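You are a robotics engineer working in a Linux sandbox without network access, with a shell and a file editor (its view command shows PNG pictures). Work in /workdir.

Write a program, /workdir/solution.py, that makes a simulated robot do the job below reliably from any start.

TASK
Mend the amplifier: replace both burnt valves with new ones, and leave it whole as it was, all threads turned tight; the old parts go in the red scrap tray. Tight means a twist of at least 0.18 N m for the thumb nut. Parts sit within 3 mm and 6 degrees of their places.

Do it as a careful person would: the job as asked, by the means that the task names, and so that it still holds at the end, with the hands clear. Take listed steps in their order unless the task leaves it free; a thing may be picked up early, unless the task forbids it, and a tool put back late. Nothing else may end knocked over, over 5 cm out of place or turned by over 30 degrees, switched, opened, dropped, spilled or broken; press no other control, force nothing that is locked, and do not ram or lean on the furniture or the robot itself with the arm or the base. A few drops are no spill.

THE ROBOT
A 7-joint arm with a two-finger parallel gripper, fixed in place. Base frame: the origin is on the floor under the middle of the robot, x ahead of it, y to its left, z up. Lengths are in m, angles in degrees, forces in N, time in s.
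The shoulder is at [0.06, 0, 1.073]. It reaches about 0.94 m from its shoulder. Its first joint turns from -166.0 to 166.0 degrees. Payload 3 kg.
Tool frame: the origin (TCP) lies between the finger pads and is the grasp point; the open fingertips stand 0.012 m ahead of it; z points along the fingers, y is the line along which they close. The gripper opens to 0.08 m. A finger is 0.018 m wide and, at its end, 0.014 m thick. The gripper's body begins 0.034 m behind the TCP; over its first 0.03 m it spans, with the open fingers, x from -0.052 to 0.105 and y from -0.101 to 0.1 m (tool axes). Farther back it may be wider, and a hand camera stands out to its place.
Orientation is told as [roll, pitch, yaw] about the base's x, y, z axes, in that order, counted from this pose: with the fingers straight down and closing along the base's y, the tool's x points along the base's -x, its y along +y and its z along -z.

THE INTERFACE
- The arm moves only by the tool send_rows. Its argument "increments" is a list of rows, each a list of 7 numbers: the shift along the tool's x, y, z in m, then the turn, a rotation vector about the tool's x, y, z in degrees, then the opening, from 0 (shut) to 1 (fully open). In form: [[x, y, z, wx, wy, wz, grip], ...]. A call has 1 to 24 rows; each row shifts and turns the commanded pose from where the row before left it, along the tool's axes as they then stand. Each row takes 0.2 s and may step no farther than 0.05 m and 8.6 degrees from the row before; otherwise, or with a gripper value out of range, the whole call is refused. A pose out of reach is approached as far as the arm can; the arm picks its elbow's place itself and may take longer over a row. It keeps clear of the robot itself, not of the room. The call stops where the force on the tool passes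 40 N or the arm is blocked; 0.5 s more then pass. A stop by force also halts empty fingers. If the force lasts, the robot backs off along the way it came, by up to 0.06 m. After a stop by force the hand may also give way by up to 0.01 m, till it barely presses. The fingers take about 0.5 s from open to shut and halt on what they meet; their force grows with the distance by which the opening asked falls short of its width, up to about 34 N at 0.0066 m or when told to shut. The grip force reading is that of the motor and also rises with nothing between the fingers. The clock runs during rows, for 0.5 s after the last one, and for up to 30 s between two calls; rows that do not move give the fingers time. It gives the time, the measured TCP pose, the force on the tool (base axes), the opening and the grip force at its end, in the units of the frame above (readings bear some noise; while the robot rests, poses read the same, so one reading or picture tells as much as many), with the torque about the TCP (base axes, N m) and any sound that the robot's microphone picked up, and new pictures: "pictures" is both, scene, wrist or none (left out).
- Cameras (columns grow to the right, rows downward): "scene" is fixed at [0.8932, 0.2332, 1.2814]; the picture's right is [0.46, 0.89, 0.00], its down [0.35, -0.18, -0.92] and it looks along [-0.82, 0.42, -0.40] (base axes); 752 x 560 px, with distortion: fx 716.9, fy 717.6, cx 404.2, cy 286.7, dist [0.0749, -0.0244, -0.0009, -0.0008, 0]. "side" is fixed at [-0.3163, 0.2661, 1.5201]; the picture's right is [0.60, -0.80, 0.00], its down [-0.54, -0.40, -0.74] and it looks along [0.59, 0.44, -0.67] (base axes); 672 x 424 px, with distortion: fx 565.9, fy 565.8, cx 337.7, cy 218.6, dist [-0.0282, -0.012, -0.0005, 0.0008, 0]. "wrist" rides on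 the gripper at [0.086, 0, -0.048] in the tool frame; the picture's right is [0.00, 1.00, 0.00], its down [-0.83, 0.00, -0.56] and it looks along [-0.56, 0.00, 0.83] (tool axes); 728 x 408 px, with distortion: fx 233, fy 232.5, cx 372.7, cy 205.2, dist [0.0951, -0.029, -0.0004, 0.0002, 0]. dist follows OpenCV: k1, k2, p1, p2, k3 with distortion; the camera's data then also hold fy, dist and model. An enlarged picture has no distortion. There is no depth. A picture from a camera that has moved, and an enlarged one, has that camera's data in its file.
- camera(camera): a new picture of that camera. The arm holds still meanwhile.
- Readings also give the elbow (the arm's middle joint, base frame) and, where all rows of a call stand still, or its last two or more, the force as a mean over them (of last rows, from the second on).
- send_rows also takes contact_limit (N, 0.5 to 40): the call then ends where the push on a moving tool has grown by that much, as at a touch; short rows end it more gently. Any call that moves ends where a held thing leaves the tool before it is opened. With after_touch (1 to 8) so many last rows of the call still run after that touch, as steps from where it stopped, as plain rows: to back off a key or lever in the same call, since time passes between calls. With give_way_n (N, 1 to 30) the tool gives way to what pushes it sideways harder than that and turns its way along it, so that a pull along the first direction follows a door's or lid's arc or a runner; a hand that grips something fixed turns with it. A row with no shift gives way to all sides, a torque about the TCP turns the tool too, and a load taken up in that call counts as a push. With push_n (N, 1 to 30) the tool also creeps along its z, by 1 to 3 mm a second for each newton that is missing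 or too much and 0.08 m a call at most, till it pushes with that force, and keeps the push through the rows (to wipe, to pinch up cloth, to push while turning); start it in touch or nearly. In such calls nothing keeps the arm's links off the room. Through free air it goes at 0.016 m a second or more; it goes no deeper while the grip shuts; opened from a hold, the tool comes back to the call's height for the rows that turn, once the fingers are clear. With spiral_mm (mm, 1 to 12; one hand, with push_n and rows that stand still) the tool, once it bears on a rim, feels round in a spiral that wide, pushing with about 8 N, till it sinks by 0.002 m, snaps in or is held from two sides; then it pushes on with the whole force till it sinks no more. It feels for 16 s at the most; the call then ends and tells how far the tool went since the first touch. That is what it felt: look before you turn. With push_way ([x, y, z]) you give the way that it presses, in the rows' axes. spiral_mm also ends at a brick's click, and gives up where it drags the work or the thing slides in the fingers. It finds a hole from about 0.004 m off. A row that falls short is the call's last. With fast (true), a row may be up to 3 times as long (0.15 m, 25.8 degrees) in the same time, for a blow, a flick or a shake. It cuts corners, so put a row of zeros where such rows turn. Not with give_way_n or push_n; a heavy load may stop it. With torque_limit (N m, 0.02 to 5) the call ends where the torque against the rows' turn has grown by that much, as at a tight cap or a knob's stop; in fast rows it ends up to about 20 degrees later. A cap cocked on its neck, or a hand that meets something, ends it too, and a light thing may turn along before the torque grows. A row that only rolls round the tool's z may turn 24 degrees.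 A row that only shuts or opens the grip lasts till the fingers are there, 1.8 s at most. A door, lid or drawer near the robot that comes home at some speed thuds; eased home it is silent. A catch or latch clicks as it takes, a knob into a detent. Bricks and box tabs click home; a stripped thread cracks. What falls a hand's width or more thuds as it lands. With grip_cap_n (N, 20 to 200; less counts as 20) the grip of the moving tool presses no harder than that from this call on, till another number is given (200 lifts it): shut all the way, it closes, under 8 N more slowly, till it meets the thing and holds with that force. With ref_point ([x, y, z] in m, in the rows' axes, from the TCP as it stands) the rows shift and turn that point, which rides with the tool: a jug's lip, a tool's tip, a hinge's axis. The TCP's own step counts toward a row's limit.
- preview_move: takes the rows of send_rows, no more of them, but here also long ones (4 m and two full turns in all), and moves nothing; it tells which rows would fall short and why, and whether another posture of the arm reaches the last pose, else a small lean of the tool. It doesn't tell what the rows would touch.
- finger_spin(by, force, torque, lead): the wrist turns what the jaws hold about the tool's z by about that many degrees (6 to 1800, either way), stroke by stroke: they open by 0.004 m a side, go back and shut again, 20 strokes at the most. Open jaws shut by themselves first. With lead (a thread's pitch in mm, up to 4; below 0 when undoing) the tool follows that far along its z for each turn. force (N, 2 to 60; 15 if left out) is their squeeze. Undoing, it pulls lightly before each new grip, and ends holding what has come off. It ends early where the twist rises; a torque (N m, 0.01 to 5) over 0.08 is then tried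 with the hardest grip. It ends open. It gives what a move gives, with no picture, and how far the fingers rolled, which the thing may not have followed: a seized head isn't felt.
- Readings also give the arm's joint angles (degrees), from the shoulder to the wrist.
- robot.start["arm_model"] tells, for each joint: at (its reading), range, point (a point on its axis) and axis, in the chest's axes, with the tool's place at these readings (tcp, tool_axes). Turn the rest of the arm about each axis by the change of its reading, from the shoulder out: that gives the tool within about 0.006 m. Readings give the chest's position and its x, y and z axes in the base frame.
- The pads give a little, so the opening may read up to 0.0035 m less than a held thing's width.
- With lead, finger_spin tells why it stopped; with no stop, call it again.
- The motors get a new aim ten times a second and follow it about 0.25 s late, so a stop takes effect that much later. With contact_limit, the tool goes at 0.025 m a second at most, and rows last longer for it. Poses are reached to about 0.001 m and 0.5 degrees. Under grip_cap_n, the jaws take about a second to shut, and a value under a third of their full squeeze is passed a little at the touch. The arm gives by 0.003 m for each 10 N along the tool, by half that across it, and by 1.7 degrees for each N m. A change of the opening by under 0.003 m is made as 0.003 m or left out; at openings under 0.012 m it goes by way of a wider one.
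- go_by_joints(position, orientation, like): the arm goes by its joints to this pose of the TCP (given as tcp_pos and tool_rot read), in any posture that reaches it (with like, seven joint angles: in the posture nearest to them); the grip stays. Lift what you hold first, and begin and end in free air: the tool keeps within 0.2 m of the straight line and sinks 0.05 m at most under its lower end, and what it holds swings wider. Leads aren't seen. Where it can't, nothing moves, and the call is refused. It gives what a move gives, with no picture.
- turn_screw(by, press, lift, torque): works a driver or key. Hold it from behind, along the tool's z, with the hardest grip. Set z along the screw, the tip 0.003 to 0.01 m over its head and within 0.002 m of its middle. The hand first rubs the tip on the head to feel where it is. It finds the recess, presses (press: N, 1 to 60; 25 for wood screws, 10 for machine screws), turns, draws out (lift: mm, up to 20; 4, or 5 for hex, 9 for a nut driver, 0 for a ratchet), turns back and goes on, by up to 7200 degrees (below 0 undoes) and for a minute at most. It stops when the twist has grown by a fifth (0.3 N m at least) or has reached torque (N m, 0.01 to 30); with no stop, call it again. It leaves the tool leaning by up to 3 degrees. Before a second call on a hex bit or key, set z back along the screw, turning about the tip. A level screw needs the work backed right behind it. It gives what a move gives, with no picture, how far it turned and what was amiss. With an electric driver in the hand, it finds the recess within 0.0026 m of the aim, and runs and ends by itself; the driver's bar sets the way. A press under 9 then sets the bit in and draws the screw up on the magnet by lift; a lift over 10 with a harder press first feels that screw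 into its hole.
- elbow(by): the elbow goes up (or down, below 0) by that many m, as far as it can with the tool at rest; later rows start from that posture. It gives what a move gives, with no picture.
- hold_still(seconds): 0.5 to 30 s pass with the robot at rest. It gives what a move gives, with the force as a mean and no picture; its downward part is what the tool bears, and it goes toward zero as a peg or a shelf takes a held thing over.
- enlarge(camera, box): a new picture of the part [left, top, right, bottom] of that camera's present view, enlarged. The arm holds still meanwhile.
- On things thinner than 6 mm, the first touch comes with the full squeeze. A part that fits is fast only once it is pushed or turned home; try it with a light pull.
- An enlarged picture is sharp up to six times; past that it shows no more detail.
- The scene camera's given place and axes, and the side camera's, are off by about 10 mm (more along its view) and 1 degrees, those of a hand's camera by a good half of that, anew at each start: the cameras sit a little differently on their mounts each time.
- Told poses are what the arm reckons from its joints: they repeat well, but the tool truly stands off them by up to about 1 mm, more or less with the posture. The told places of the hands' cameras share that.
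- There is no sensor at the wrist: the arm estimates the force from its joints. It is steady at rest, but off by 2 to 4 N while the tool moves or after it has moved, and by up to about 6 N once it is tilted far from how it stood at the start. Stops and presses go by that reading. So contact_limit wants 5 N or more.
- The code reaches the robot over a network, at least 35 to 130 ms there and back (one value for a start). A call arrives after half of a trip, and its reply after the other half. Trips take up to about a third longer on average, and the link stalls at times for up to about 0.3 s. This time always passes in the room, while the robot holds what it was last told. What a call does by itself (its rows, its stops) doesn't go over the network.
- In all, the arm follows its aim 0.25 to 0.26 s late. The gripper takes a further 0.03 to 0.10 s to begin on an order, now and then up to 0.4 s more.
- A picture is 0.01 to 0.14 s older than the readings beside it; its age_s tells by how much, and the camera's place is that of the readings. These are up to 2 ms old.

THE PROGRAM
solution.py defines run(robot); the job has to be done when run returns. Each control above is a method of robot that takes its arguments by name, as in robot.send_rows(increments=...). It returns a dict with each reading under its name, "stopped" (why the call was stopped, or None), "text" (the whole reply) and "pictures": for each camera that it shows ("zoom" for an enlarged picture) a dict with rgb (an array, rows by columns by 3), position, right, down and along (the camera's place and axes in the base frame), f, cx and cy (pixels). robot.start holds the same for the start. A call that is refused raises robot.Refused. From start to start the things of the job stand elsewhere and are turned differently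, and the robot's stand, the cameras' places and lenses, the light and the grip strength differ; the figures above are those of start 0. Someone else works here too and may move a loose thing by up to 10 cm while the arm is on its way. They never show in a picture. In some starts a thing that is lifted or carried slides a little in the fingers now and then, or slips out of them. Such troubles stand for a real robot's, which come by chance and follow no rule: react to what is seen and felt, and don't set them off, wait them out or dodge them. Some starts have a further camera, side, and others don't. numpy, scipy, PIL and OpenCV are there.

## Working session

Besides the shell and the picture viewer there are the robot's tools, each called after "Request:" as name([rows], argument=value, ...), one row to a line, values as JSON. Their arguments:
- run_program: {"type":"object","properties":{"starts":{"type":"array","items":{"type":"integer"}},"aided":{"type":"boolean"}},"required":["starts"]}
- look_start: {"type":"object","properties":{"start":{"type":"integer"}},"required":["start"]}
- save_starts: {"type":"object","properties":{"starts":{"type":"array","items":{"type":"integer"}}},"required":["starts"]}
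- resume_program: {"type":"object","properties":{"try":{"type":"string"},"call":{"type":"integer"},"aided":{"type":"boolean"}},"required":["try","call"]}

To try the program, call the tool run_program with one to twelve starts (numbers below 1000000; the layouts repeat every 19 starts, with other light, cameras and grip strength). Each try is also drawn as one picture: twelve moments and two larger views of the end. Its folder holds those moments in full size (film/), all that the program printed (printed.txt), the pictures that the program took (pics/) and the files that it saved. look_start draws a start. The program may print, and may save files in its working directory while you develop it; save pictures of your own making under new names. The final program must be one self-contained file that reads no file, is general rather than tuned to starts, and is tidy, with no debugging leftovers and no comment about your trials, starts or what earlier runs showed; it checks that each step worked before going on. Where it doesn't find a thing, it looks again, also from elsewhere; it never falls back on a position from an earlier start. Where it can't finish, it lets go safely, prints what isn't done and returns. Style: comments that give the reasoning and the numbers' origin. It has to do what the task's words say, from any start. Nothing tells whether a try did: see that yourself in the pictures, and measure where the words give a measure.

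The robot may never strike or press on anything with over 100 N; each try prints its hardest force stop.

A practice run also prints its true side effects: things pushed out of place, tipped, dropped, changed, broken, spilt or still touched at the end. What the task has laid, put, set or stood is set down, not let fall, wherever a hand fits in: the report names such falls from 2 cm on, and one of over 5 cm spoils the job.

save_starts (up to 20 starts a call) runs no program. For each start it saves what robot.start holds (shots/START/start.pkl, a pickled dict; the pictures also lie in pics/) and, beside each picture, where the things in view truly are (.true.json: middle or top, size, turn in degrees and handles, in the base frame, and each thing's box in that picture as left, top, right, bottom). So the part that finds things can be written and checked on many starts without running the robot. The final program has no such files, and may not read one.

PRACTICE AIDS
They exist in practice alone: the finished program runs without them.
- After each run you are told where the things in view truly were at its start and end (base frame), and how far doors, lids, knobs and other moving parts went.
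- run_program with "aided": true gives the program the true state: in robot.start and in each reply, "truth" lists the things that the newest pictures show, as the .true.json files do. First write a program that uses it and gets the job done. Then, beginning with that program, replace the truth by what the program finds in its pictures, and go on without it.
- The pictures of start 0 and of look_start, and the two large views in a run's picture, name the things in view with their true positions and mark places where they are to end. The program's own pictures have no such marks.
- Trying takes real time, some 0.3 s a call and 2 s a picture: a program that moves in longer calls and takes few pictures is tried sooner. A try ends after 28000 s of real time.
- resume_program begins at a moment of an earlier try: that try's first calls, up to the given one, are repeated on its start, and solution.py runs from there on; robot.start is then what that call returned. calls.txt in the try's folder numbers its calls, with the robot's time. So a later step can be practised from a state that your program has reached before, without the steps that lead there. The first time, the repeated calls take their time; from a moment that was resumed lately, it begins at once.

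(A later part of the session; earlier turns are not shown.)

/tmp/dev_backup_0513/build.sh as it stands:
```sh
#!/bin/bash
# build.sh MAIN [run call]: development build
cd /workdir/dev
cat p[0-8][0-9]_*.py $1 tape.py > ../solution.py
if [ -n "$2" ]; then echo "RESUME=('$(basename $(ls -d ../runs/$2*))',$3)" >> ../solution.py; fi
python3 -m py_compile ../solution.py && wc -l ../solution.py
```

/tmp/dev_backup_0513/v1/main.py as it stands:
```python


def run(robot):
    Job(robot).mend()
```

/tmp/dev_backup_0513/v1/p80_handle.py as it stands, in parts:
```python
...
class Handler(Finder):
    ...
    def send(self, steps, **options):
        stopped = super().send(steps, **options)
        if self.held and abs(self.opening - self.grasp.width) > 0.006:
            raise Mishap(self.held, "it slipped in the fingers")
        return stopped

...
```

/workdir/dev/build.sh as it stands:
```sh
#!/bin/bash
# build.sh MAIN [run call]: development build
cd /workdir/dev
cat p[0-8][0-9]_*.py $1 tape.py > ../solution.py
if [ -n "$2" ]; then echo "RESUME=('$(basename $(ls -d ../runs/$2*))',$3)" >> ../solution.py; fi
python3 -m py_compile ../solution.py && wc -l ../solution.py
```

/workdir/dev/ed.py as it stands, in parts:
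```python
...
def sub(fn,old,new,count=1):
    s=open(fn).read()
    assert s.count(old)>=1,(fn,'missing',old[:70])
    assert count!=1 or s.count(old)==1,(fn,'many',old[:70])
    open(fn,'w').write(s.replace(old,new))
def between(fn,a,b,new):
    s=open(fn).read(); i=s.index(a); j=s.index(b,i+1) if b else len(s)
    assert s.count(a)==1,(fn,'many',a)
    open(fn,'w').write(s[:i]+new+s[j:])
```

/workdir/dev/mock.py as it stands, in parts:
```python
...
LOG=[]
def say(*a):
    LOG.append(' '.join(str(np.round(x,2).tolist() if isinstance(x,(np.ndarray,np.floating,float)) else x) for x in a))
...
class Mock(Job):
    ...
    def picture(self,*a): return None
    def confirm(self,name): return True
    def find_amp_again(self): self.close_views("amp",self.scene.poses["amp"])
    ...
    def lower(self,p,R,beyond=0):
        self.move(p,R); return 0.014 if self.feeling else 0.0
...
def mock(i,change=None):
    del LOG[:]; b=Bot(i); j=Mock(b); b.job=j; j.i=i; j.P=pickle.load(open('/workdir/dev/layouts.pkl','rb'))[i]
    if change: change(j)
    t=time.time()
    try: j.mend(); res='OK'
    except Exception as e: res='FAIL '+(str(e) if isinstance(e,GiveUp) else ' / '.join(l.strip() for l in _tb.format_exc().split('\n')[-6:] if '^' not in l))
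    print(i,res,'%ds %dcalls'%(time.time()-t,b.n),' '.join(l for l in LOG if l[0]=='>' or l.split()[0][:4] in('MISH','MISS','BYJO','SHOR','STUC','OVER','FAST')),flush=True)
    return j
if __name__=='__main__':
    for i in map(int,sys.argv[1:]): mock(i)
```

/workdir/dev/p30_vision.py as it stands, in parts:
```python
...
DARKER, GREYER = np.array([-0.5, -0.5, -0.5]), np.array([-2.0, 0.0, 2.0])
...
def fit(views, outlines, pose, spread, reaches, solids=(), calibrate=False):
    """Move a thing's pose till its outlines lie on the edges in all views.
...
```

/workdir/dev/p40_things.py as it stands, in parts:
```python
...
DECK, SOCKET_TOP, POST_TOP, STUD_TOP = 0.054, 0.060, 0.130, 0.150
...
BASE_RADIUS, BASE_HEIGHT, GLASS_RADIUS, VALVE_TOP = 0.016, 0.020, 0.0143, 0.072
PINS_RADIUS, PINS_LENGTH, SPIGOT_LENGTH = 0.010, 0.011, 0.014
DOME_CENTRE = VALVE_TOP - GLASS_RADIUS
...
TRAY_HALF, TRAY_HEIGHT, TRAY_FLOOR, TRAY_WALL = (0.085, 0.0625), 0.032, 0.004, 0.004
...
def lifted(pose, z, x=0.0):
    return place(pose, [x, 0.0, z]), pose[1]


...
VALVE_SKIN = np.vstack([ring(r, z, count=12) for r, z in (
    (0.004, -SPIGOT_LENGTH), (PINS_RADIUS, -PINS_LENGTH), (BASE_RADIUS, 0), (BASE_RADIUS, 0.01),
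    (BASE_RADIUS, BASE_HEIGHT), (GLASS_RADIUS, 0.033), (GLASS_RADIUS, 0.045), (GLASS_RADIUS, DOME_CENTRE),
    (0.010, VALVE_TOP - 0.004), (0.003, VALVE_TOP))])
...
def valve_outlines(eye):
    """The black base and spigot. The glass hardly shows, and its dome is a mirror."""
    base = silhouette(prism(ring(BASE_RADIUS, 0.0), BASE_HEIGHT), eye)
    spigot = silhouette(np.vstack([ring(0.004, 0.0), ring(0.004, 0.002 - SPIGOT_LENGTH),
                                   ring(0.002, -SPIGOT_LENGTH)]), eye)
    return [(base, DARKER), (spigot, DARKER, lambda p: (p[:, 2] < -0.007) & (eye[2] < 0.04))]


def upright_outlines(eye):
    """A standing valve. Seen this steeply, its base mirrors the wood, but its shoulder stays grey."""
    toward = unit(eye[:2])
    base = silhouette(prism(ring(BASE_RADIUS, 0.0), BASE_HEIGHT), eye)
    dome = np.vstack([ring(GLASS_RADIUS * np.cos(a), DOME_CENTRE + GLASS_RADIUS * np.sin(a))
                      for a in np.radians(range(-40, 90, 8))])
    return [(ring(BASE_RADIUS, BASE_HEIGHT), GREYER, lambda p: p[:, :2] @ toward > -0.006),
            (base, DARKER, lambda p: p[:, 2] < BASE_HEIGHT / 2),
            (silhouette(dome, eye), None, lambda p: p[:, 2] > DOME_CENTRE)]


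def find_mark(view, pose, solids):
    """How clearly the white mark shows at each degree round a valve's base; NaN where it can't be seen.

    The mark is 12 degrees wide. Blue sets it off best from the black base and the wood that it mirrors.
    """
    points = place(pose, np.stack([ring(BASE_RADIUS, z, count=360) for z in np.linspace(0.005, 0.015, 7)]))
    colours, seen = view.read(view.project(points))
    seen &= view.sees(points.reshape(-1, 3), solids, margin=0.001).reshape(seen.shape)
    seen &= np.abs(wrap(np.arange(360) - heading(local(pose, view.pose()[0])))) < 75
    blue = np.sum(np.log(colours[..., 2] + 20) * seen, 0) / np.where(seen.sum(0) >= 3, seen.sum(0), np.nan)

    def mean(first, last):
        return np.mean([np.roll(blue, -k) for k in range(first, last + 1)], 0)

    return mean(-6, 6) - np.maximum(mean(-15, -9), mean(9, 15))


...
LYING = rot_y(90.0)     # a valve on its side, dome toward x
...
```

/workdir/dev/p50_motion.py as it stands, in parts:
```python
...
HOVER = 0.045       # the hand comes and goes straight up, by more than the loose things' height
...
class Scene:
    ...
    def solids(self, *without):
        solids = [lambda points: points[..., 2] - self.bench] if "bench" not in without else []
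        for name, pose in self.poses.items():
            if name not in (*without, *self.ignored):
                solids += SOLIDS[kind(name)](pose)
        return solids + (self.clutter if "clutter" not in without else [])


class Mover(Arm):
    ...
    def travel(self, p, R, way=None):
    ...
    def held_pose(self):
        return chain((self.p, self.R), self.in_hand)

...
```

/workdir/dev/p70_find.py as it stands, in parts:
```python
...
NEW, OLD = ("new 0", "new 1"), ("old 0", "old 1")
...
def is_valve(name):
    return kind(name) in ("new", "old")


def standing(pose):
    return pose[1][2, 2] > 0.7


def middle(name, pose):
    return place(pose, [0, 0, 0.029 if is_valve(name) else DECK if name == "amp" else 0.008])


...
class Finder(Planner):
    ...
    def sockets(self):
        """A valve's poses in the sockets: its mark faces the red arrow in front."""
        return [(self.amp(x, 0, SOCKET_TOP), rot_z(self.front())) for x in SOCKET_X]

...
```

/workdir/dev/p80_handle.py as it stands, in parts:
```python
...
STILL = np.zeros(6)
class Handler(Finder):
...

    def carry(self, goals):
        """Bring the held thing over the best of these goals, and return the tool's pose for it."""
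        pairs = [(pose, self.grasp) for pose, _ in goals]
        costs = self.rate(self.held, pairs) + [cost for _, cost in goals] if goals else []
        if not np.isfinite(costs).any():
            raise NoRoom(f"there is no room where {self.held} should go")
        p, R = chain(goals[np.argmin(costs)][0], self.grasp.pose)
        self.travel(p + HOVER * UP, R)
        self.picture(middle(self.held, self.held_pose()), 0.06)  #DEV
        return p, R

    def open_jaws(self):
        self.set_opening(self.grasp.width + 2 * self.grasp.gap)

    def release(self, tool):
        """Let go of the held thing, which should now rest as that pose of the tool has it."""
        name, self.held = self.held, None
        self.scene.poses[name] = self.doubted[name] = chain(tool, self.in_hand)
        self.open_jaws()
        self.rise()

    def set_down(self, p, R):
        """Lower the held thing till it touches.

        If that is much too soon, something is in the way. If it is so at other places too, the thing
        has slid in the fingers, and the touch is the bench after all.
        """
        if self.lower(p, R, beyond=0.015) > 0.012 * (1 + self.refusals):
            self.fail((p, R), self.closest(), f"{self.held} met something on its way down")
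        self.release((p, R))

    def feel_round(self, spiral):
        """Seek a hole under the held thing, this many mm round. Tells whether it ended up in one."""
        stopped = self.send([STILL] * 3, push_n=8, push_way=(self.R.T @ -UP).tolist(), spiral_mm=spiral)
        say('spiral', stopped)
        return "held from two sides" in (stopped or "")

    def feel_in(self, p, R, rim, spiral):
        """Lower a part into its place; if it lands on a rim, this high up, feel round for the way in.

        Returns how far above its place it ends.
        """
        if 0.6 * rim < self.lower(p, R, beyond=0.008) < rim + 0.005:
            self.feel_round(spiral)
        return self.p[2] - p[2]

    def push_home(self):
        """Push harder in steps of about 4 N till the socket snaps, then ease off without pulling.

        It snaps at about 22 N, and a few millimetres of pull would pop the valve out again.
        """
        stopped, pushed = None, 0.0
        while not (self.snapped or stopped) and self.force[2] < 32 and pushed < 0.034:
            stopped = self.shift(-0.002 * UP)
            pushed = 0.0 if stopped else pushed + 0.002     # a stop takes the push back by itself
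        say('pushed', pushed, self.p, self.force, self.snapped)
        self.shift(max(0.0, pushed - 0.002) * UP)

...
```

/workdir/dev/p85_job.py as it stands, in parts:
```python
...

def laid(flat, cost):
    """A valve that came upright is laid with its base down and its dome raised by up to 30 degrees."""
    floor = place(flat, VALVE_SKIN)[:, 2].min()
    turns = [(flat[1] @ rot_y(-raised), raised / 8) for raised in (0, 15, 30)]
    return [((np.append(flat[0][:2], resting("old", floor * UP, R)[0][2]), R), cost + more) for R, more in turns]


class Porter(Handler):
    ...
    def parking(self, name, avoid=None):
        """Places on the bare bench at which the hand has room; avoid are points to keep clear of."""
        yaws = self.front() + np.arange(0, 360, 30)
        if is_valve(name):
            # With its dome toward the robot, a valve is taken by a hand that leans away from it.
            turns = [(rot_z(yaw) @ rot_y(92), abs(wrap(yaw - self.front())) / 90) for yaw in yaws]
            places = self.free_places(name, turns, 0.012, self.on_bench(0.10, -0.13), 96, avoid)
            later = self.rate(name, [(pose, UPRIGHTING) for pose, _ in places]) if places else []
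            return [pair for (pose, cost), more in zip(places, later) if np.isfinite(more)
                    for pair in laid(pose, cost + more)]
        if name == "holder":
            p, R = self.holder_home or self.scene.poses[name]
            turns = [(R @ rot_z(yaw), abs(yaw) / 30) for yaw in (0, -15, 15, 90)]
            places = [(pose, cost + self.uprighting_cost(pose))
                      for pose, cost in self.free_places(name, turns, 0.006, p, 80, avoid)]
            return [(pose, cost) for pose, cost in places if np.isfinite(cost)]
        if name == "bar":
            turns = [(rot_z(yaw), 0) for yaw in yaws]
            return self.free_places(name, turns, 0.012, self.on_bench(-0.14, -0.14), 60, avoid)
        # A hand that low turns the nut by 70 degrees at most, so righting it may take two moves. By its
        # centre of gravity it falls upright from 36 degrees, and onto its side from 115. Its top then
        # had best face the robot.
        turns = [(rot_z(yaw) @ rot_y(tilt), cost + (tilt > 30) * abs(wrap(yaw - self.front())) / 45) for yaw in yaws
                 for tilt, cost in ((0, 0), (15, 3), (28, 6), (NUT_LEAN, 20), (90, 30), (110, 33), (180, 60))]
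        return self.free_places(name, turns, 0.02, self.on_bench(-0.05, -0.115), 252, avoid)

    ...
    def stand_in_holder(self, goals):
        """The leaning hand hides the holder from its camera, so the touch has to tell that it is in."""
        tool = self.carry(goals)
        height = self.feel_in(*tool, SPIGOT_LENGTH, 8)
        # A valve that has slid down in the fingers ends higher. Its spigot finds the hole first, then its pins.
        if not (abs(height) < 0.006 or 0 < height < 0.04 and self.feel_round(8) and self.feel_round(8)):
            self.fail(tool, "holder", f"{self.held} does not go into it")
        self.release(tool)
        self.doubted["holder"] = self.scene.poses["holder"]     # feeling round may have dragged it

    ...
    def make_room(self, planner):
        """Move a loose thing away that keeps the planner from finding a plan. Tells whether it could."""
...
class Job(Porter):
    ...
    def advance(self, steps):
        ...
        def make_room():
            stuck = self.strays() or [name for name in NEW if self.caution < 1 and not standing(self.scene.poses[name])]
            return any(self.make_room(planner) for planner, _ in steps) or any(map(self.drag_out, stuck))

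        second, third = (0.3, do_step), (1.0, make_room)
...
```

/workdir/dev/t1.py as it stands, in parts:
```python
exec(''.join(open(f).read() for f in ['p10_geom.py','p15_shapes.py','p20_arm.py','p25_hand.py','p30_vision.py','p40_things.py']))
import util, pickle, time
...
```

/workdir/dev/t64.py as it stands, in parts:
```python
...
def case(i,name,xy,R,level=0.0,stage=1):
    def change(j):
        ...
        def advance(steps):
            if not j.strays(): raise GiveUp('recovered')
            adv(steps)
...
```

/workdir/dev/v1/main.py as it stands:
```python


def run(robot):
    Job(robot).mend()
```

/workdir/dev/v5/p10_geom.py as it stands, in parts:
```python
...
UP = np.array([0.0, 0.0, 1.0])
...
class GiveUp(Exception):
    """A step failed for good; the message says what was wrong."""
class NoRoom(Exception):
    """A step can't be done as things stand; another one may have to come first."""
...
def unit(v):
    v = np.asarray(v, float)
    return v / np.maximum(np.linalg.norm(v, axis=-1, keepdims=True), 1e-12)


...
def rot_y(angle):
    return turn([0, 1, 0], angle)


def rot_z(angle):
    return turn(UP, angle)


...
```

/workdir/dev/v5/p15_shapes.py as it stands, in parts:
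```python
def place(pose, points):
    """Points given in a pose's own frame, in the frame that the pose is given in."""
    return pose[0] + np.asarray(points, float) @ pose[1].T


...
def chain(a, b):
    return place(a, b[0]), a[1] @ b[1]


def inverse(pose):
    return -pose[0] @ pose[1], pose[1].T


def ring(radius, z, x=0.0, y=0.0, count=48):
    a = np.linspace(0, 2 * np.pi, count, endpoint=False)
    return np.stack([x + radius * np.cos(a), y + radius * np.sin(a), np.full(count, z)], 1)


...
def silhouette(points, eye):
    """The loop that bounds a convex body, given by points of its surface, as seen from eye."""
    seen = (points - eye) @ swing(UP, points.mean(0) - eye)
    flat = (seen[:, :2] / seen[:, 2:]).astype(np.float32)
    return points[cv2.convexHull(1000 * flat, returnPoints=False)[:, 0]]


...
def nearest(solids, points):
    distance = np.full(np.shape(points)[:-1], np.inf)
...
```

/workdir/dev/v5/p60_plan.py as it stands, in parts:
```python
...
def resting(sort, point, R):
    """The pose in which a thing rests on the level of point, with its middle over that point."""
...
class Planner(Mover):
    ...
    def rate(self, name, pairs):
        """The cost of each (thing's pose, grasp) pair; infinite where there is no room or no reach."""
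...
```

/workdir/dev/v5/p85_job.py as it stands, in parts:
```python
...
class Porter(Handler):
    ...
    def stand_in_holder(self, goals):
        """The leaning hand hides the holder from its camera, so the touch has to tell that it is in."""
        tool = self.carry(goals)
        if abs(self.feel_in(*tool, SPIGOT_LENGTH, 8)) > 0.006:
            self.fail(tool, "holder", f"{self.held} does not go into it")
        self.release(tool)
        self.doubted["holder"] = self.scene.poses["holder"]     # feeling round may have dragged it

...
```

```bash
cd /workdir/dev; cat > /tmp/e.py <<'E'
from ed import *
between('p80_handle.py','    def feel_round(','    def push_home(','''    def feel_in(self, p, R, rim, spiral):
        """Lower a part into its place; if it lands on a rim, this high up, feel round for the way in.

        Returns how far above its place it ends.
        """
        if 0.6 * rim < self.lower(p, R, beyond=0.008) < rim + 0.005:
            self.send([STILL] * 3, push_n=8, push_way=(self.R.T @ -UP).tolist(), spiral_mm=spiral)
            say('spiral', 1000 * (self.p - p))
        return self.p[2] - p[2]

''')
sub('p85_job.py','''        height = self.feel_in(*tool, SPIGOT_LENGTH, 8)
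        # A valve that has slid down in the fingers ends higher. Its spigot finds the hole first, then its pins.
        if not (abs(height) < 0.006 or 0 < height < 0.04 and self.feel_round(8) and self.feel_round(8)):
''','''        if abs(self.feel_in(*tool, SPIGOT_LENGTH, 8)) > 0.006:
''')
between('p40_things.py','def upright_outlines(','def find_mark(','''def dome_outline(eye):
    dome = np.vstack([ring(GLASS_RADIUS * np.cos(a), DOME_CENTRE + GLASS_RADIUS * np.sin(a))
                      for a in np.radians(range(-88, 90, 8))])
    return silhouette(dome, eye), None, lambda p: p[:, 2] > DOME_CENTRE


def upright_outlines(eye):
    """A standing valve. Seen this steeply, its base mirrors the wood, but its shoulder stays grey."""
    return [(ring(BASE_RADIUS, BASE_HEIGHT), GREYER, lambda p: p[:, :2] @ unit(eye[:2]) > -0.006),
            (valve_outlines(eye)[0][0], DARKER, lambda p: p[:, 2] < BASE_HEIGHT / 2), dome_outline(eye)]


def held_outlines(eye):
    """A valve that sticks out of the fingers, against any background."""
    shoulder = ring(BASE_RADIUS, BASE_HEIGHT), None, lambda p: p[:, :2] @ eye[:2] > 0
    return [valve_outlines(eye)[0], shoulder, dome_outline(eye)]


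''')
sub('p40_things.py','''"""The black base and spigot. The glass hardly shows, and its dome is a mirror."""''','''"""The black base and spigot; the glass hardly shows against the wood."""''')
between('p80_handle.py','    def carry(','    def open_jaws(','''    def carry(self, goals):
        """Bring the held thing over the best of these goals, and return the tool's pose for it."""
        for may_have_slid in (True, False):
            pairs = [(pose, self.grasp) for pose, _ in goals]
            costs = self.rate(self.held, pairs) + [cost for _, cost in goals] if goals else []
            if not np.isfinite(costs).any():
                raise NoRoom(f"there is no room where {self.held} should go")
            p, R = chain(goals[np.argmin(costs)][0], self.grasp.pose)
            self.travel(p + HOVER * UP, R)
            if not (may_have_slid and self.allow_for_slide()):
                return p, R

    def allow_for_slide(self):
        """A valve that is held from above can slide 30 mm and still hang on. Tells whether it has slid.

        Other grasps drop their thing much sooner, and the camera doesn't see it from the side.
        """
        if not is_valve(self.held) or self.in_hand[1][2, 2] > -0.75:
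            return False
        pose, slides = self.held_pose(), np.arange(11) * 0.003
        view = self.picture(middle(self.held, pose), 0.06)
        shares = [fit([view], held_outlines, lifted(pose, -slide), [0.0005] * 3 + [0.3] * 3, [0.0015, 0.001])[1]
                  for slide in slides]
        say('slide', np.int32(100 * np.array(shares)))
        if max(shares) < max(shares[:2]) + 0.2:         # by chance, a wrong place gains up to 0.13
            return False
        self.in_hand = lifted(self.in_hand, -slides[np.argmax(shares)])
        self.grasp = self.grasp._replace(pose=inverse(self.in_hand))
        return True

''')
sub('p85_job.py','''def laid(flat, cost):
    """A valve that came upright is laid with its base down and its dome raised by up to 30 degrees."""
    floor = place(flat, VALVE_SKIN)[:, 2].min()
    turns = [(flat[1] @ rot_y(-raised), raised / 8) for raised in (0, 15, 30)]
''','''def laid(flat, cost, steepest=30):
    """A valve that came upright is laid with its base down and its dome raised by some degrees."""
    floor = place(flat, VALVE_SKIN)[:, 2].min()
    turns = [(flat[1] @ rot_y(-raised), raised / 8) for raised in range(0, steepest + 1, 15)]
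''')
sub('p85_job.py','''            return [pair for (pose, cost), more in zip(places, later) if np.isfinite(more)
                    for pair in laid(pose, cost + more)]
''','''            steepest = 75 if name == self.held else 30      # once it is held, the grasp is not free to choose
            return [pair for (pose, cost), more in zip(places, later) if np.isfinite(more)
                    for pair in laid(pose, cost + more, steepest)]
''')
sub('p85_job.py','''            return any(self.make_room(planner) for planner, _ in steps) or any(map(self.drag_out, stuck))
''','''            return (any(self.make_room(planner) for planner, _ in steps) or any(map(self.drag_out, stuck))
                    or any(self.make_room(functools.partial(self.plan_dragging, name)) for name in stuck))
''')
E
PYTHONPATH=. python3 /tmp/e.py; cat > t101.py <<'E'
from mock import *
# a new valve dropped somewhere while the other is plugged in: what does the planner do?
Mock.allow_for_slide=lambda self:False
def case(i,xy,yaw,level=0.0,other='plugged'):
    def change(j):
        s=j.survey
        def survey():
            s(); f=j.scene.frame; P=j.scene.poses
            P['nut']=resting('nut',place(f,[-0.05,-0.115,0]),np.eye(3))
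            P['bar']=resting('bar',place(f,[0.03,-0.17,0]),f[1])
            for k,n in enumerate(OLD): P[n]=resting('old',place(P['tray'],[0,0.05*k-0.025,TRAY_FLOOR]),P['tray'][1]@LYING)
            P['new 1']=j.sockets()[0]; j.plugged.add('new 1'); del P['new 0']
            pose=resting('new',place(f,[*xy,level]),f[1]@rot_z(yaw)@rot_y(92))
            if nearest(j.scene.solids('bench'),place(pose,VALVE_SKIN)+0.001*UP).min()<-0.0005: raise GiveUp('invalid')
            P['new 0']=pose
        j.survey=survey
        adv=j.advance
        def advance(steps):
            if standing(j.scene.poses['new 0']): raise GiveUp('recovered')
            adv(steps)
        j.advance=advance
    print(np.round(np.multiply(xy,1000)),yaw,level,end=': '); mock(i,change); 
    if any(l.startswith('DRAG ') for l in LOG): print('   ',[' '.join(l.split()[3:6]+l.split()[9:12]) for l in LOG if l.startswith('DRAG ')])
if __name__=='__main__':
  for a in sys.argv[1:]:
    i,x,y,yaw,*lv=map(float,a.split(',')); case(int(i),(x/1000,y/1000),yaw,DECK if lv else 0.0)
E
grep -n "def picture" mock.py; sed -i 's/    def confirm(self,name): return True/    def confirm(self,name): return True\n    def allow_for_slide(self): return False/' mock.py; time ./mk t101.py 4,174,105,-95 4,199,105,-97
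```

```text
48:    def picture(self,*a): return None
[174. 105.] -95.0 0.0: 4 FAIL recovered 80s 47calls >holder c9 L0 ! (-104,-174) >new0 c4 L11
    ['[179.33, 101.28, 43.33] [20.0, -0.0, 0.0]', '[191.97, 108.09, 44.59] [95.26, -55.0, 0.0]']
[199. 105.] -97.0 0.0: 4 FAIL recovered 71s 34calls >holder c9 L0 ! (-104,-174) >new0 c4 L11
    ['[198.45, 87.62, 42.11] [95.26, -55.0, 0.0]']
real	1m21.071s
user	2m26.795s
sys	0m4.351s
```

```bash
cd /workdir/dev; ./build.sh main.py; python3 - <<'E' > /tmp/cases.txt
import numpy as np
r=np.random.default_rng(1); out=[]
for k in range(44):
    i=r.integers(19)
    if k%4==3: out.append('%d,%d,%d,%d,1'%(i,r.uniform(20,130),r.uniform(-25,40),r.uniform(-180,180)))
    elif k%4==2: out.append('%d,%d,%d,%d'%(i,r.uniform(170,380),r.uniform(90,135),r.uniform(-180,180)))
    elif k%4==1: out.append('%d,%d,%d,%d'%(i,r.uniform(168,200),r.uniform(-30,120),r.choice([-90,90])+r.uniform(-25,25)))
    else: out.append('%d,%d,%d,%d'%(i,r.uniform(0,330),r.uniform(-75,10),r.choice([0,180])+r.uniform(-40,40)))
print(' '.join(out))
E
(nohup ./mk t101.py $(cat /tmp/cases.txt) > /tmp/mc.txt 2>&1 &)
```

```text
2680 ../solution.py
```

Request:
run_program(starts=[308,310])

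```text
start 308: the program ran to its end; ended at 846 s after 275 calls; force stops 0; side effects: none; picture: runs/045_start308/film.png
truly, at the start (base frame, m): retainer bar middle [0.527, 0.513, 0.874], turned -45.0 degrees; power valve middle [0.433, 0.475, 0.755], turned 170.0 degrees; power valve middle [0.83, 0.349, 0.755], turned -147.0 degrees; thumb nut middle [0.527, 0.513, 0.885], turned -45.0 degrees; burnt valve middle [0.5, 0.54, 0.829], turned -45.0 degrees; burnt valve middle [0.554, 0.486, 0.829], turned -45.0 degrees; red scrap tray top [0.628, 0.25, 0.744], turned 141.0 degrees
truly, at the end (base frame, m): retainer bar middle [0.527, 0.512, 0.874], turned -45.0 degrees; power valve middle [0.5, 0.539, 0.829], turned -45.0 degrees; power valve middle [0.554, 0.485, 0.829], turned -45.0 degrees; thumb nut middle [0.527, 0.512, 0.885], turned -114.0 degrees; burnt valve middle [0.656, 0.222, 0.76], turned -41.0 degrees; burnt valve middle [0.595, 0.273, 0.76], turned -37.0 degrees; red scrap tray top [0.628, 0.25, 0.744], turned 141.0 degrees; scrap tray middle [0.628, 0.25, 0.756], turned -39.0 degrees; valve holder middle [0.758, 0.355, 0.752], turned -45.0 degrees; switch washer middle [0.735, 0.093, 0.756], turned -45.0 degrees; small pickup ring middle [0.804, 0.097, 0.757], turned 45.0 degrees; large pickup ring middle [0.852, 0.145, 0.757], turned 45.0 degrees; switch nut middle [0.772, 0.057, 0.758], turned -45.0 degrees; parts board middle [0.861, 0.153, 0.749], turned -45.0 degrees; bridge pickup middle [0.902, 0.194, 0.761], turned 45.0 degrees; switch tip middle [0.803, 0.025, 0.756], turned -45.0 degrees
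The amplifier is mended.

start 310: the program ran to its end; ended at 884 s after 277 calls; force stops 0; side effects: none; picture: runs/045_start310/film.png
truly, at the start (base frame, m): retainer bar middle [0.244, 0.583, 0.874], turned -45.0 degrees; power valve middle [0.444, 0.376, 0.755], turned -141.0 degrees; power valve middle [0.6, 0.408, 0.755], turned 115.0 degrees; thumb nut middle [0.244, 0.583, 0.885], turned -45.0 degrees; burnt valve middle [0.217, 0.61, 0.829], turned -45.0 degrees; burnt valve middle [0.271, 0.556, 0.829], turned -45.0 degrees; red scrap tray top [0.372, 0.292, 0.744], turned 137.0 degrees; switch nut middle [0.489, 0.127, 0.758], turned -45.0 degrees; switch washer middle [0.453, 0.164, 0.756], turned -45.0 degrees; switch tip middle [0.52, 0.096, 0.756], turned -45.0 degrees; small pickup ring middle [0.521, 0.168, 0.757], turned 45.0 degrees; large pickup ring middle [0.569, 0.216, 0.757], turned 45.0 degrees; parts board middle [0.578, 0.224, 0.749], turned -45.0 degrees; scrap tray middle [0.372, 0.292, 0.756], turned -43.0 degrees; bridge pickup middle [0.619, 0.265, 0.761], turned 45.0 degrees
truly, at the end (base frame, m): retainer bar middle [0.244, 0.583, 0.874], turned -45.0 degrees; power valve middle [0.271, 0.556, 0.829], turned -45.0 degrees; power valve middle [0.217, 0.61, 0.829], turned -45.0 degrees; thumb nut middle [0.244, 0.583, 0.885], turned -159.0 degrees; burnt valve middle [0.341, 0.294, 0.76], turned -136.0 degrees; burnt valve middle [0.399, 0.261, 0.76], turned 122.0 degrees; red scrap tray top [0.372, 0.292, 0.744], turned 137.0 degrees; scrap tray middle [0.372, 0.292, 0.756], turned -43.0 degrees; switch washer middle [0.453, 0.164, 0.756], turned -45.0 degrees; valve holder middle [0.475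, 0.426, 0.752], turned -45.0 degrees; small pickup ring middle [0.521, 0.168, 0.757], turned 45.0 degrees; switch nut middle [0.489, 0.127, 0.758], turned -45.0 degrees; large pickup ring middle [0.569, 0.216, 0.757], turned 45.0 degrees; parts board middle [0.578, 0.224, 0.749], turned -45.0 degrees; switch tip middle [0.52, 0.096, 0.756], turned -45.0 degrees; bridge pickup middle [0.619, 0.265, 0.761], turned 45.0 degrees
The amplifier is mended.
```

```bash
cd /workdir/dev; for r in 045_start308 045_start310; do W=150 ./lg $r | grep -E "slide|pushed|amp\?"; done; cat /tmp/m0.txt /tmp/m1.txt | cut -c1-200
```

```text
@2 amp? 38.8823 0.8717
@91 slide [70,47,37,35,32,32,38,30,23,20,21]
@105 slide [52,44,40,38,35,29,31,19,20,16,19]
@155 slide [79,48,50,48,44,38,41,43,26,21,32]
@164 pushed 0.014 [0.4998,0.5391,0.8447] [-6.2,-4.1,25.7] True
@210 slide [79,51,41,44,45,34,37,45,30,20,19]
@219 pushed 0.014 [0.5536,0.4861,0.8447] [-7.2,-7.0,26.4] True
@2 amp? 53.6795 0.7855
@94 slide [53,25,28,28,26,30,34,19,22,22,12]
@107 slide [63,33,22,23,21,38,35,22,16,19,16]
@158 slide [68,69,53,55,48,45,43,39,36,28,23]
@166 pushed 0.012 [0.2169,0.6118,0.8428] [-1.3,-8.4,22.6] True
@213 slide [74,43,38,42,34,28,22,29,24,20,18]
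@221 pushed 0.012 [0.2707,0.5575,0.8444] [-3.2,-4.8,23.0] True
[313. -62.] 215.0 0.0: 8 FAIL invalid 0s 1calls 
[175. 123.] 13.0 0.0: 12 FAIL invalid 0s 1calls 
[ 44. -40.] -23.0 0.0: 2 FAIL invalid 0s 1calls 
<string>:290: UserWarning: Gimbal lock detected. Setting third angle to zero since it is not possible to uniquely determine all angles.
[371. 122.] 14.0 0.0: 2 FAIL recovered 82s 33calls >holder c10 L0 ! (165,-129) >new0 c9 L6
    ['[364.13, 120.51, 46.18] [-55.0, -95.26, 0.0]']
[ 38. -22.] 202.0 0.0: 8 FAIL invalid 0s 1calls 
[183. 118.] 126.0 0.0: 16 FAIL invalid 0s 1calls 
[168. -10.] 151.0 0.0: 11 FAIL invalid 0s 1calls 
[210.  93.] 127.0 0.0: 10 FAIL recovered 11s 36calls >new0 c8 L6 (135,-145) >new0 c5 L21 B-13/66
[  2. -20.] 17.0 0.0: 11 FAIL invalid 0s 1calls 
[372.  96.] -6.0 0.0: 16 FAIL recovered 15s 26calls >new0 c5 L1 (135,-130) >new0 c6 L21 B-19/41
[222.   3.] 26.0 0.0: 16 FAIL recovered 12s 27calls >new0 c11 L8 end (135,-145) >new0 c5 L21 B-20/40 FAST21 MISS2 FAST25
[344.  92.] 117.0 0.0: 16 FAIL recovered 11s 27calls >new0 c9 L7 (135,-145) >new0 c5 L21 B-20/40
[ 58. -41.] 140.0 0.0: 0 FAIL invalid 0s 1calls 
[322. 119.] -24.0 0.0: 14 FAIL recovered 11s 27calls >new0 c10 L16 end (135,-145) >new0 c5 L21 B-15/30
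[179. -58.] 39.0 0.0: 5 FAIL recovered 13s 28calls >new0 c11 L1 end (134,-130) B16/9 MISS3 OVER3 >new0 c7 L21 B-24/18 MISS2
[316.  95.] -44.0 0.0: 17 FAIL invalid 0s 1calls 
[277. -13.] 169.0 0.0: 4 FAIL recovered 11s 27calls >new0 c9 L1 (120,-115) >new0 c6 L21 B-10/23
[235. 104.] 27.0 0.0: 7 FAIL invalid 0s 1calls 
[197.   3.] 195.0 0.0: 13 FAIL invalid 0s 1calls 
[276. 125.] -73.0 0.0: 5 FAIL invalid 0s 1calls 
[132. -49.] 207.0 0.0: 1 FAIL invalid 0s 1calls 
[346. 107.] 170.0 0.0: 17 FAIL recovered 14s 27calls >new0 c14 L8 ! (134,-144) B29/-7 FAST22 >new0 c8 L11
[181.  94.] -94.0 0.0: 4 FAIL recovered 28s 35calls >new0 c14 L16 end ! (-105,-145) >new0 c6 L21 B-11/23
    ['[182.73, 94.02, 42.71] [10.0, -17.32, 0.0]']
[56. 26.] -70.0 0.054: 10 FAIL recovered 6s 14calls >new0 c8 L22 B7/67
[192.  12.] -90.0 0.0: 9 FAIL recovered 12s 26calls >new0 c10 L12 (119,-115) >new0 c7 L21 B-21/59 MISS1
[ 50. -14.] 169.0 0.054: 18 FAIL invalid 0s 1calls 
[197. -24.] 91.0 0.0: 6 FAIL recovered 5s 15calls >new0 c12 L16
[85. -8.] 122.0 0.054: 8 FAIL recovered 15s 26calls >new0 c5 L1 (135,-145) >new0 c5 L21 B-14/20
[189.  88.] 74.0 0.0: 10 FAIL recovered 12s 27calls >new0 c18 L21 ! (149,-100) B55/11 >new0 c4 L21 B6/66
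[114.  31.] -10.0 0.054: 15 FAIL recovered 4s 14calls >new0 c8 L32
[177.   2.] 96.0 0.0: 7 FAIL recovered 49s 46calls >holder c7 L0 ! (330,80) >bar c3 L0 ! B5/12 >new0 c21 L38 end ! (90,-144) >new0 c8 L21 B-11/16
[118.   2.] 32.0 0.054: 15 FAIL recovered 12s 27calls >new0 c8 L16 end (120,-100) >new0 c4 L21
[189.   6.] 103.0 0.0: 8 FAIL invalid 0s 1calls 
[38.  0.] -65.0 0.054: 4 FAIL invalid 0s 1calls 
[181. -14.] -83.0 0.0: 12 FAIL recovered 3s 14calls >new0 c13 L13
[115.  16.] 111.0 0.054: 7 FAIL invalid 0s 1calls 
[176. -19.] -102.0 0.0: 1 FAIL recovered 9s 27calls >new0 c9 L8 end (150,-115) >new0 c5 L21 B-7/16
[66. 18.] -15.0 0.054: 14 FAIL recovered 11s 26calls >new0 c10 L16 end (135,-145) >new0 c5 L21 B-15/30
[179. -13.] -104.0 0.0: 5 FAIL recovered 11s 27calls >new0 c13 L8 end (134,-130) B10/9 >new0 c7 L21 B-24/18 MISS3
[126.  25.] 104.0 0.054: 5 FAIL invalid 0s 1calls 
[170.  43.] 75.0 0.0: 6 FAIL invalid 0s 1calls 
[104.   9.] -126.0 0.054: 2 FAIL recovered 12s 27calls >new0 c6 L6 (135,-145) >new0 c5 L21 B-11/21
[191.  -1.] -95.0 0.0: 15 FAIL invalid 0s 1calls 
[88. 20.] 7.0 0.054: 4 FAIL recovered 9s 25calls >new0 c13 L8 end (-119,-144) >new0 c5 L21 B4/22
```

```bash
cd /workdir/dev; cat p[0-8][0-9]_*.py | sed -n 286,291p; cat tape.py | head -70; cat main.py
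```

```text
    def send(self, steps, **options):
        """Send rows of six numbers, with the present grip. Returns why they stopped, if they did."""
        rows = [[*map(float, step), float(np.clip(self.asked_opening / FULL_OPENING, 0, 1))] for step in steps]
        for first in range(0, len(rows), 24):
            reply = self.note(self.robot.send_rows(increments=rows[first:first + 24], **options))
            if "out of reach" in reply["text"] or "robot's body" in (reply["stopped"] or ""):

# ---- development harness (not part of the final program) ----
import pickle as _pk, time as _time, traceback as _tb
_SKIP=('time','tcp_pos','tool_rot','wrist_force','torque','opening','grasp_force','joint angles','elbow','chest position','chest axes','joints allow a turn about the tool\'s z of','mean force','stops so far','stopped','truth')
_LOGFILE='log.txt'
def say(*a):
    with open(_LOGFILE,'a') as f: print(*[np.round(x,4).tolist() if isinstance(x,(np.ndarray,np.floating,float)) else x for x in a],file=f)
def read_tape(path):
    out=[]
    with open(path,'rb') as f:
        while True:
            try: out.append(_pk.load(f))
            except EOFError: return out
class Tape:
    def __init__(self,robot,old=None,upto=0,out='tape.pkl'):
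        self._r=robot; self._old=old; self._upto=upto; self.n=0; self._f=open(out,'wb') if out else None
        self.start=old[0][2] if old else robot.start
        self.Refused=robot.Refused if robot else Exception
        self.last=self.start; self._dump(('start',{},self.start))
    def _dump(self,x):
        if self._f: _pk.dump(x,self._f); self._f.flush()
    def __getattr__(self,name):
        def call(**k):
            if name=='preview_move' and self._r: return self._r.preview_move(**k)
            self.n+=1
            if self.n<=self._upto:
                if self.n>=len(self._old): raise SystemExit('tape ended')
                n0,k0,r=self._old[self.n]
                if n0!=name: raise SystemExit(f'tape differs at {self.n}: {n0} vs {name}')
            else:
                try: r=getattr(self._r,name)(**k)
                except self.Refused as e:
                    say(self.n,name,'REFUSED',str(e)[:200]); self.n-=1; raise
            self._dump((name,k,r)); self.last=r
            a={x:(f'{len(v)}r' if x=='increments' else np.round(v,3).tolist() if not isinstance(v,str) else v) for x,v in k.items()}
            if name in('camera','enlarge'): say(f'#{self.n}',name,*a.values())
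            else:
                extra=[l[:170] for l in r['text'].split('\n') if l.strip() and l.split(':')[0] not in _SKIP]
                say(f'#{self.n}',name[:6],*[f'{x[:7]}={v}' if x!='increments' else v for x,v in a.items()],'t%.0f'%r['time'],r['tcp_pos'],np.round(r['tool_rot']).astype(int).tolist(),'F',np.round(r['wrist_force']).astype(int).tolist(),'Tz',r['torque'][2],'o',r['opening'],round(r['grasp_force']),'q',np.round(r['joint angles']).astype(int).tolist(),(r['stopped'] or '').split('; the comm')[0].replace('the force on the tool changed by as much as was asked','TOUCH'),*[x for x in extra if not x.startswith('stopped in')])
            return r
        return call
RESUME=None
_run=run
def run(robot):
    global TAPE
    TAPE=Tape(robot,read_tape(f'/workdir/runs/{RESUME[0]}/tape.pkl'),RESUME[1]) if RESUME else Tape(robot)
    try: _run(TAPE)
    except Exception:
        say(_tb.format_exc()); print(_tb.format_exc()[-600:])
```

```bash
cd /workdir/dev; cat > slide.py <<'E'

_afs=Handler.allow_for_slide
def _allow(self):
    if TAPE.n<221:
        self.picture(middle(self.held, self.held_pose()), 0.06); return False
    return _afs(self)
Handler.allow_for_slide=_allow
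E
./build.sh slide.py 043_start310 221
```

```text
2687 ../solution.py
```

Request:
resume_program(try="043_start310", call=221)

```text
start 310: the program ran to its end; ended at 903 s after 80 calls; force stops 0; side effects: none; picture: runs/046_start310/film.png
truly, at the start (base frame, m): retainer bar middle [0.244, 0.583, 0.874], turned -45.0 degrees; power valve middle [0.444, 0.376, 0.755], turned -141.0 degrees; power valve middle [0.6, 0.408, 0.755], turned 115.0 degrees; thumb nut middle [0.244, 0.583, 0.885], turned -45.0 degrees; burnt valve middle [0.217, 0.61, 0.829], turned -45.0 degrees; burnt valve middle [0.271, 0.556, 0.829], turned -45.0 degrees; red scrap tray top [0.372, 0.292, 0.744], turned 137.0 degrees; switch nut middle [0.489, 0.127, 0.758], turned -45.0 degrees; switch washer middle [0.453, 0.164, 0.756], turned -45.0 degrees; switch tip middle [0.52, 0.096, 0.756], turned -45.0 degrees; small pickup ring middle [0.521, 0.168, 0.757], turned 45.0 degrees; large pickup ring middle [0.569, 0.216, 0.757], turned 45.0 degrees; parts board middle [0.578, 0.224, 0.749], turned -45.0 degrees; scrap tray middle [0.372, 0.292, 0.756], turned -43.0 degrees; bridge pickup middle [0.619, 0.265, 0.761], turned 45.0 degrees
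truly, at the end (base frame, m): retainer bar middle [0.244, 0.584, 0.874], turned -45.0 degrees; power valve middle [0.271, 0.556, 0.829], turned -45.0 degrees; power valve middle [0.217, 0.61, 0.829], turned -45.0 degrees; thumb nut middle [0.244, 0.583, 0.885], turned -87.0 degrees; burnt valve middle [0.338, 0.281, 0.76], turned -142.0 degrees; burnt valve middle [0.378, 0.24, 0.766], turned 94.0 degrees; red scrap tray top [0.366, 0.281, 0.744], turned 133.0 degrees; scrap tray middle [0.366, 0.281, 0.756], turned -47.0 degrees; switch washer middle [0.453, 0.164, 0.756], turned -45.0 degrees; small pickup ring middle [0.521, 0.168, 0.757], turned 45.0 degrees; switch nut middle [0.489, 0.127, 0.758], turned -45.0 degrees; valve holder middle [0.475, 0.426, 0.752], turned -45.0 degrees; large pickup ring middle [0.569, 0.216, 0.757], turned 45.0 degrees; parts board middle [0.578, 0.224, 0.749], turned -45.0 degrees; switch tip middle [0.52, 0.096, 0.756], turned -45.0 degrees; bridge pickup middle [0.619, 0.265, 0.761], turned 45.0 degrees
bar: it does not seem to be where it was
The amplifier is mended.
```

```bash
cd /workdir/dev; W=170 ./lg 046_start310 221 260 | head -40
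```

```text
@222 slide [19,18,21,29,31,27,36,36,40,65,52]
@224 confirm amp 0.9667 [0.3926,-0.1092,0.0536] -0.031
#225 send_r 23r contact=6.0 t648 [0.2705,0.5575,0.8727] [0,-10,90] F [-1,0,0] Tz 0.16 o 0.027 32 q [71,22,-2,124,9,25,-28] stopped in row 20: TOUCH
@225 lower [0.1205,0.4913,2.3313]
#232 send_r 1r t653 [0.2707,0.5577,0.8706] [0,-10,90] F [-1,-7,22] Tz 0.09 o 0.027 31 q [70,22,-1,124,10,24,-29]  heard: snap
@232 pushed 0.014 [0.2707,0.5577,0.8706] [-1.4,-6.7,22.4] True
@235 PLAN bar 0.8869 [0.0,0.0,13.8] [0.0,0.0,-1.0] 32.0 goal [0.0,0.0,138.0]
@237 confirm bar 0.0643 [-0.5515,-0.5315,0.0032] 0.0264
@237 MISHAP bar: it does not seem to be where it was
@242 examine bar 0.0291 [107.3205,-145.1384,8.0725] -69.0994
@244 spot bar 0.9697 [159.8433,-129.3909,8.0]
@248 examine bar 0.8669 [159.845,-128.7022,7.8298] 119.3347
@248 PLAN bar 1.3612 [0.0,0.0,13.8] [0.0,0.0,-1.0] 32.0 goal [0.0,0.0,138.0]
@250 confirm bar 0.9763 [0.0449,0.0763,0.0677] 0.2245
@251 lower [-0.3786,0.178,-0.8662]
@255 confirm amp 0.4611 [0.7356,-0.4595,-0.0074] 0.0509
#256 send_r 23r contact=6.0 t689 [0.2436,0.5847,0.8816] [0,0,135] F [1,2,0] Tz 0.25 o 0.031 31 q [70,25,2,114,-2,41,-62] stopped in row 23: TOUCH
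@256 lower [0.0909,0.8217,-1.5687]
```

```bash
cd /workdir/dev; mkdir -p v6; cp p*.py v6/; ./build.sh main.py
```

```text
2680 ../solution.py
```

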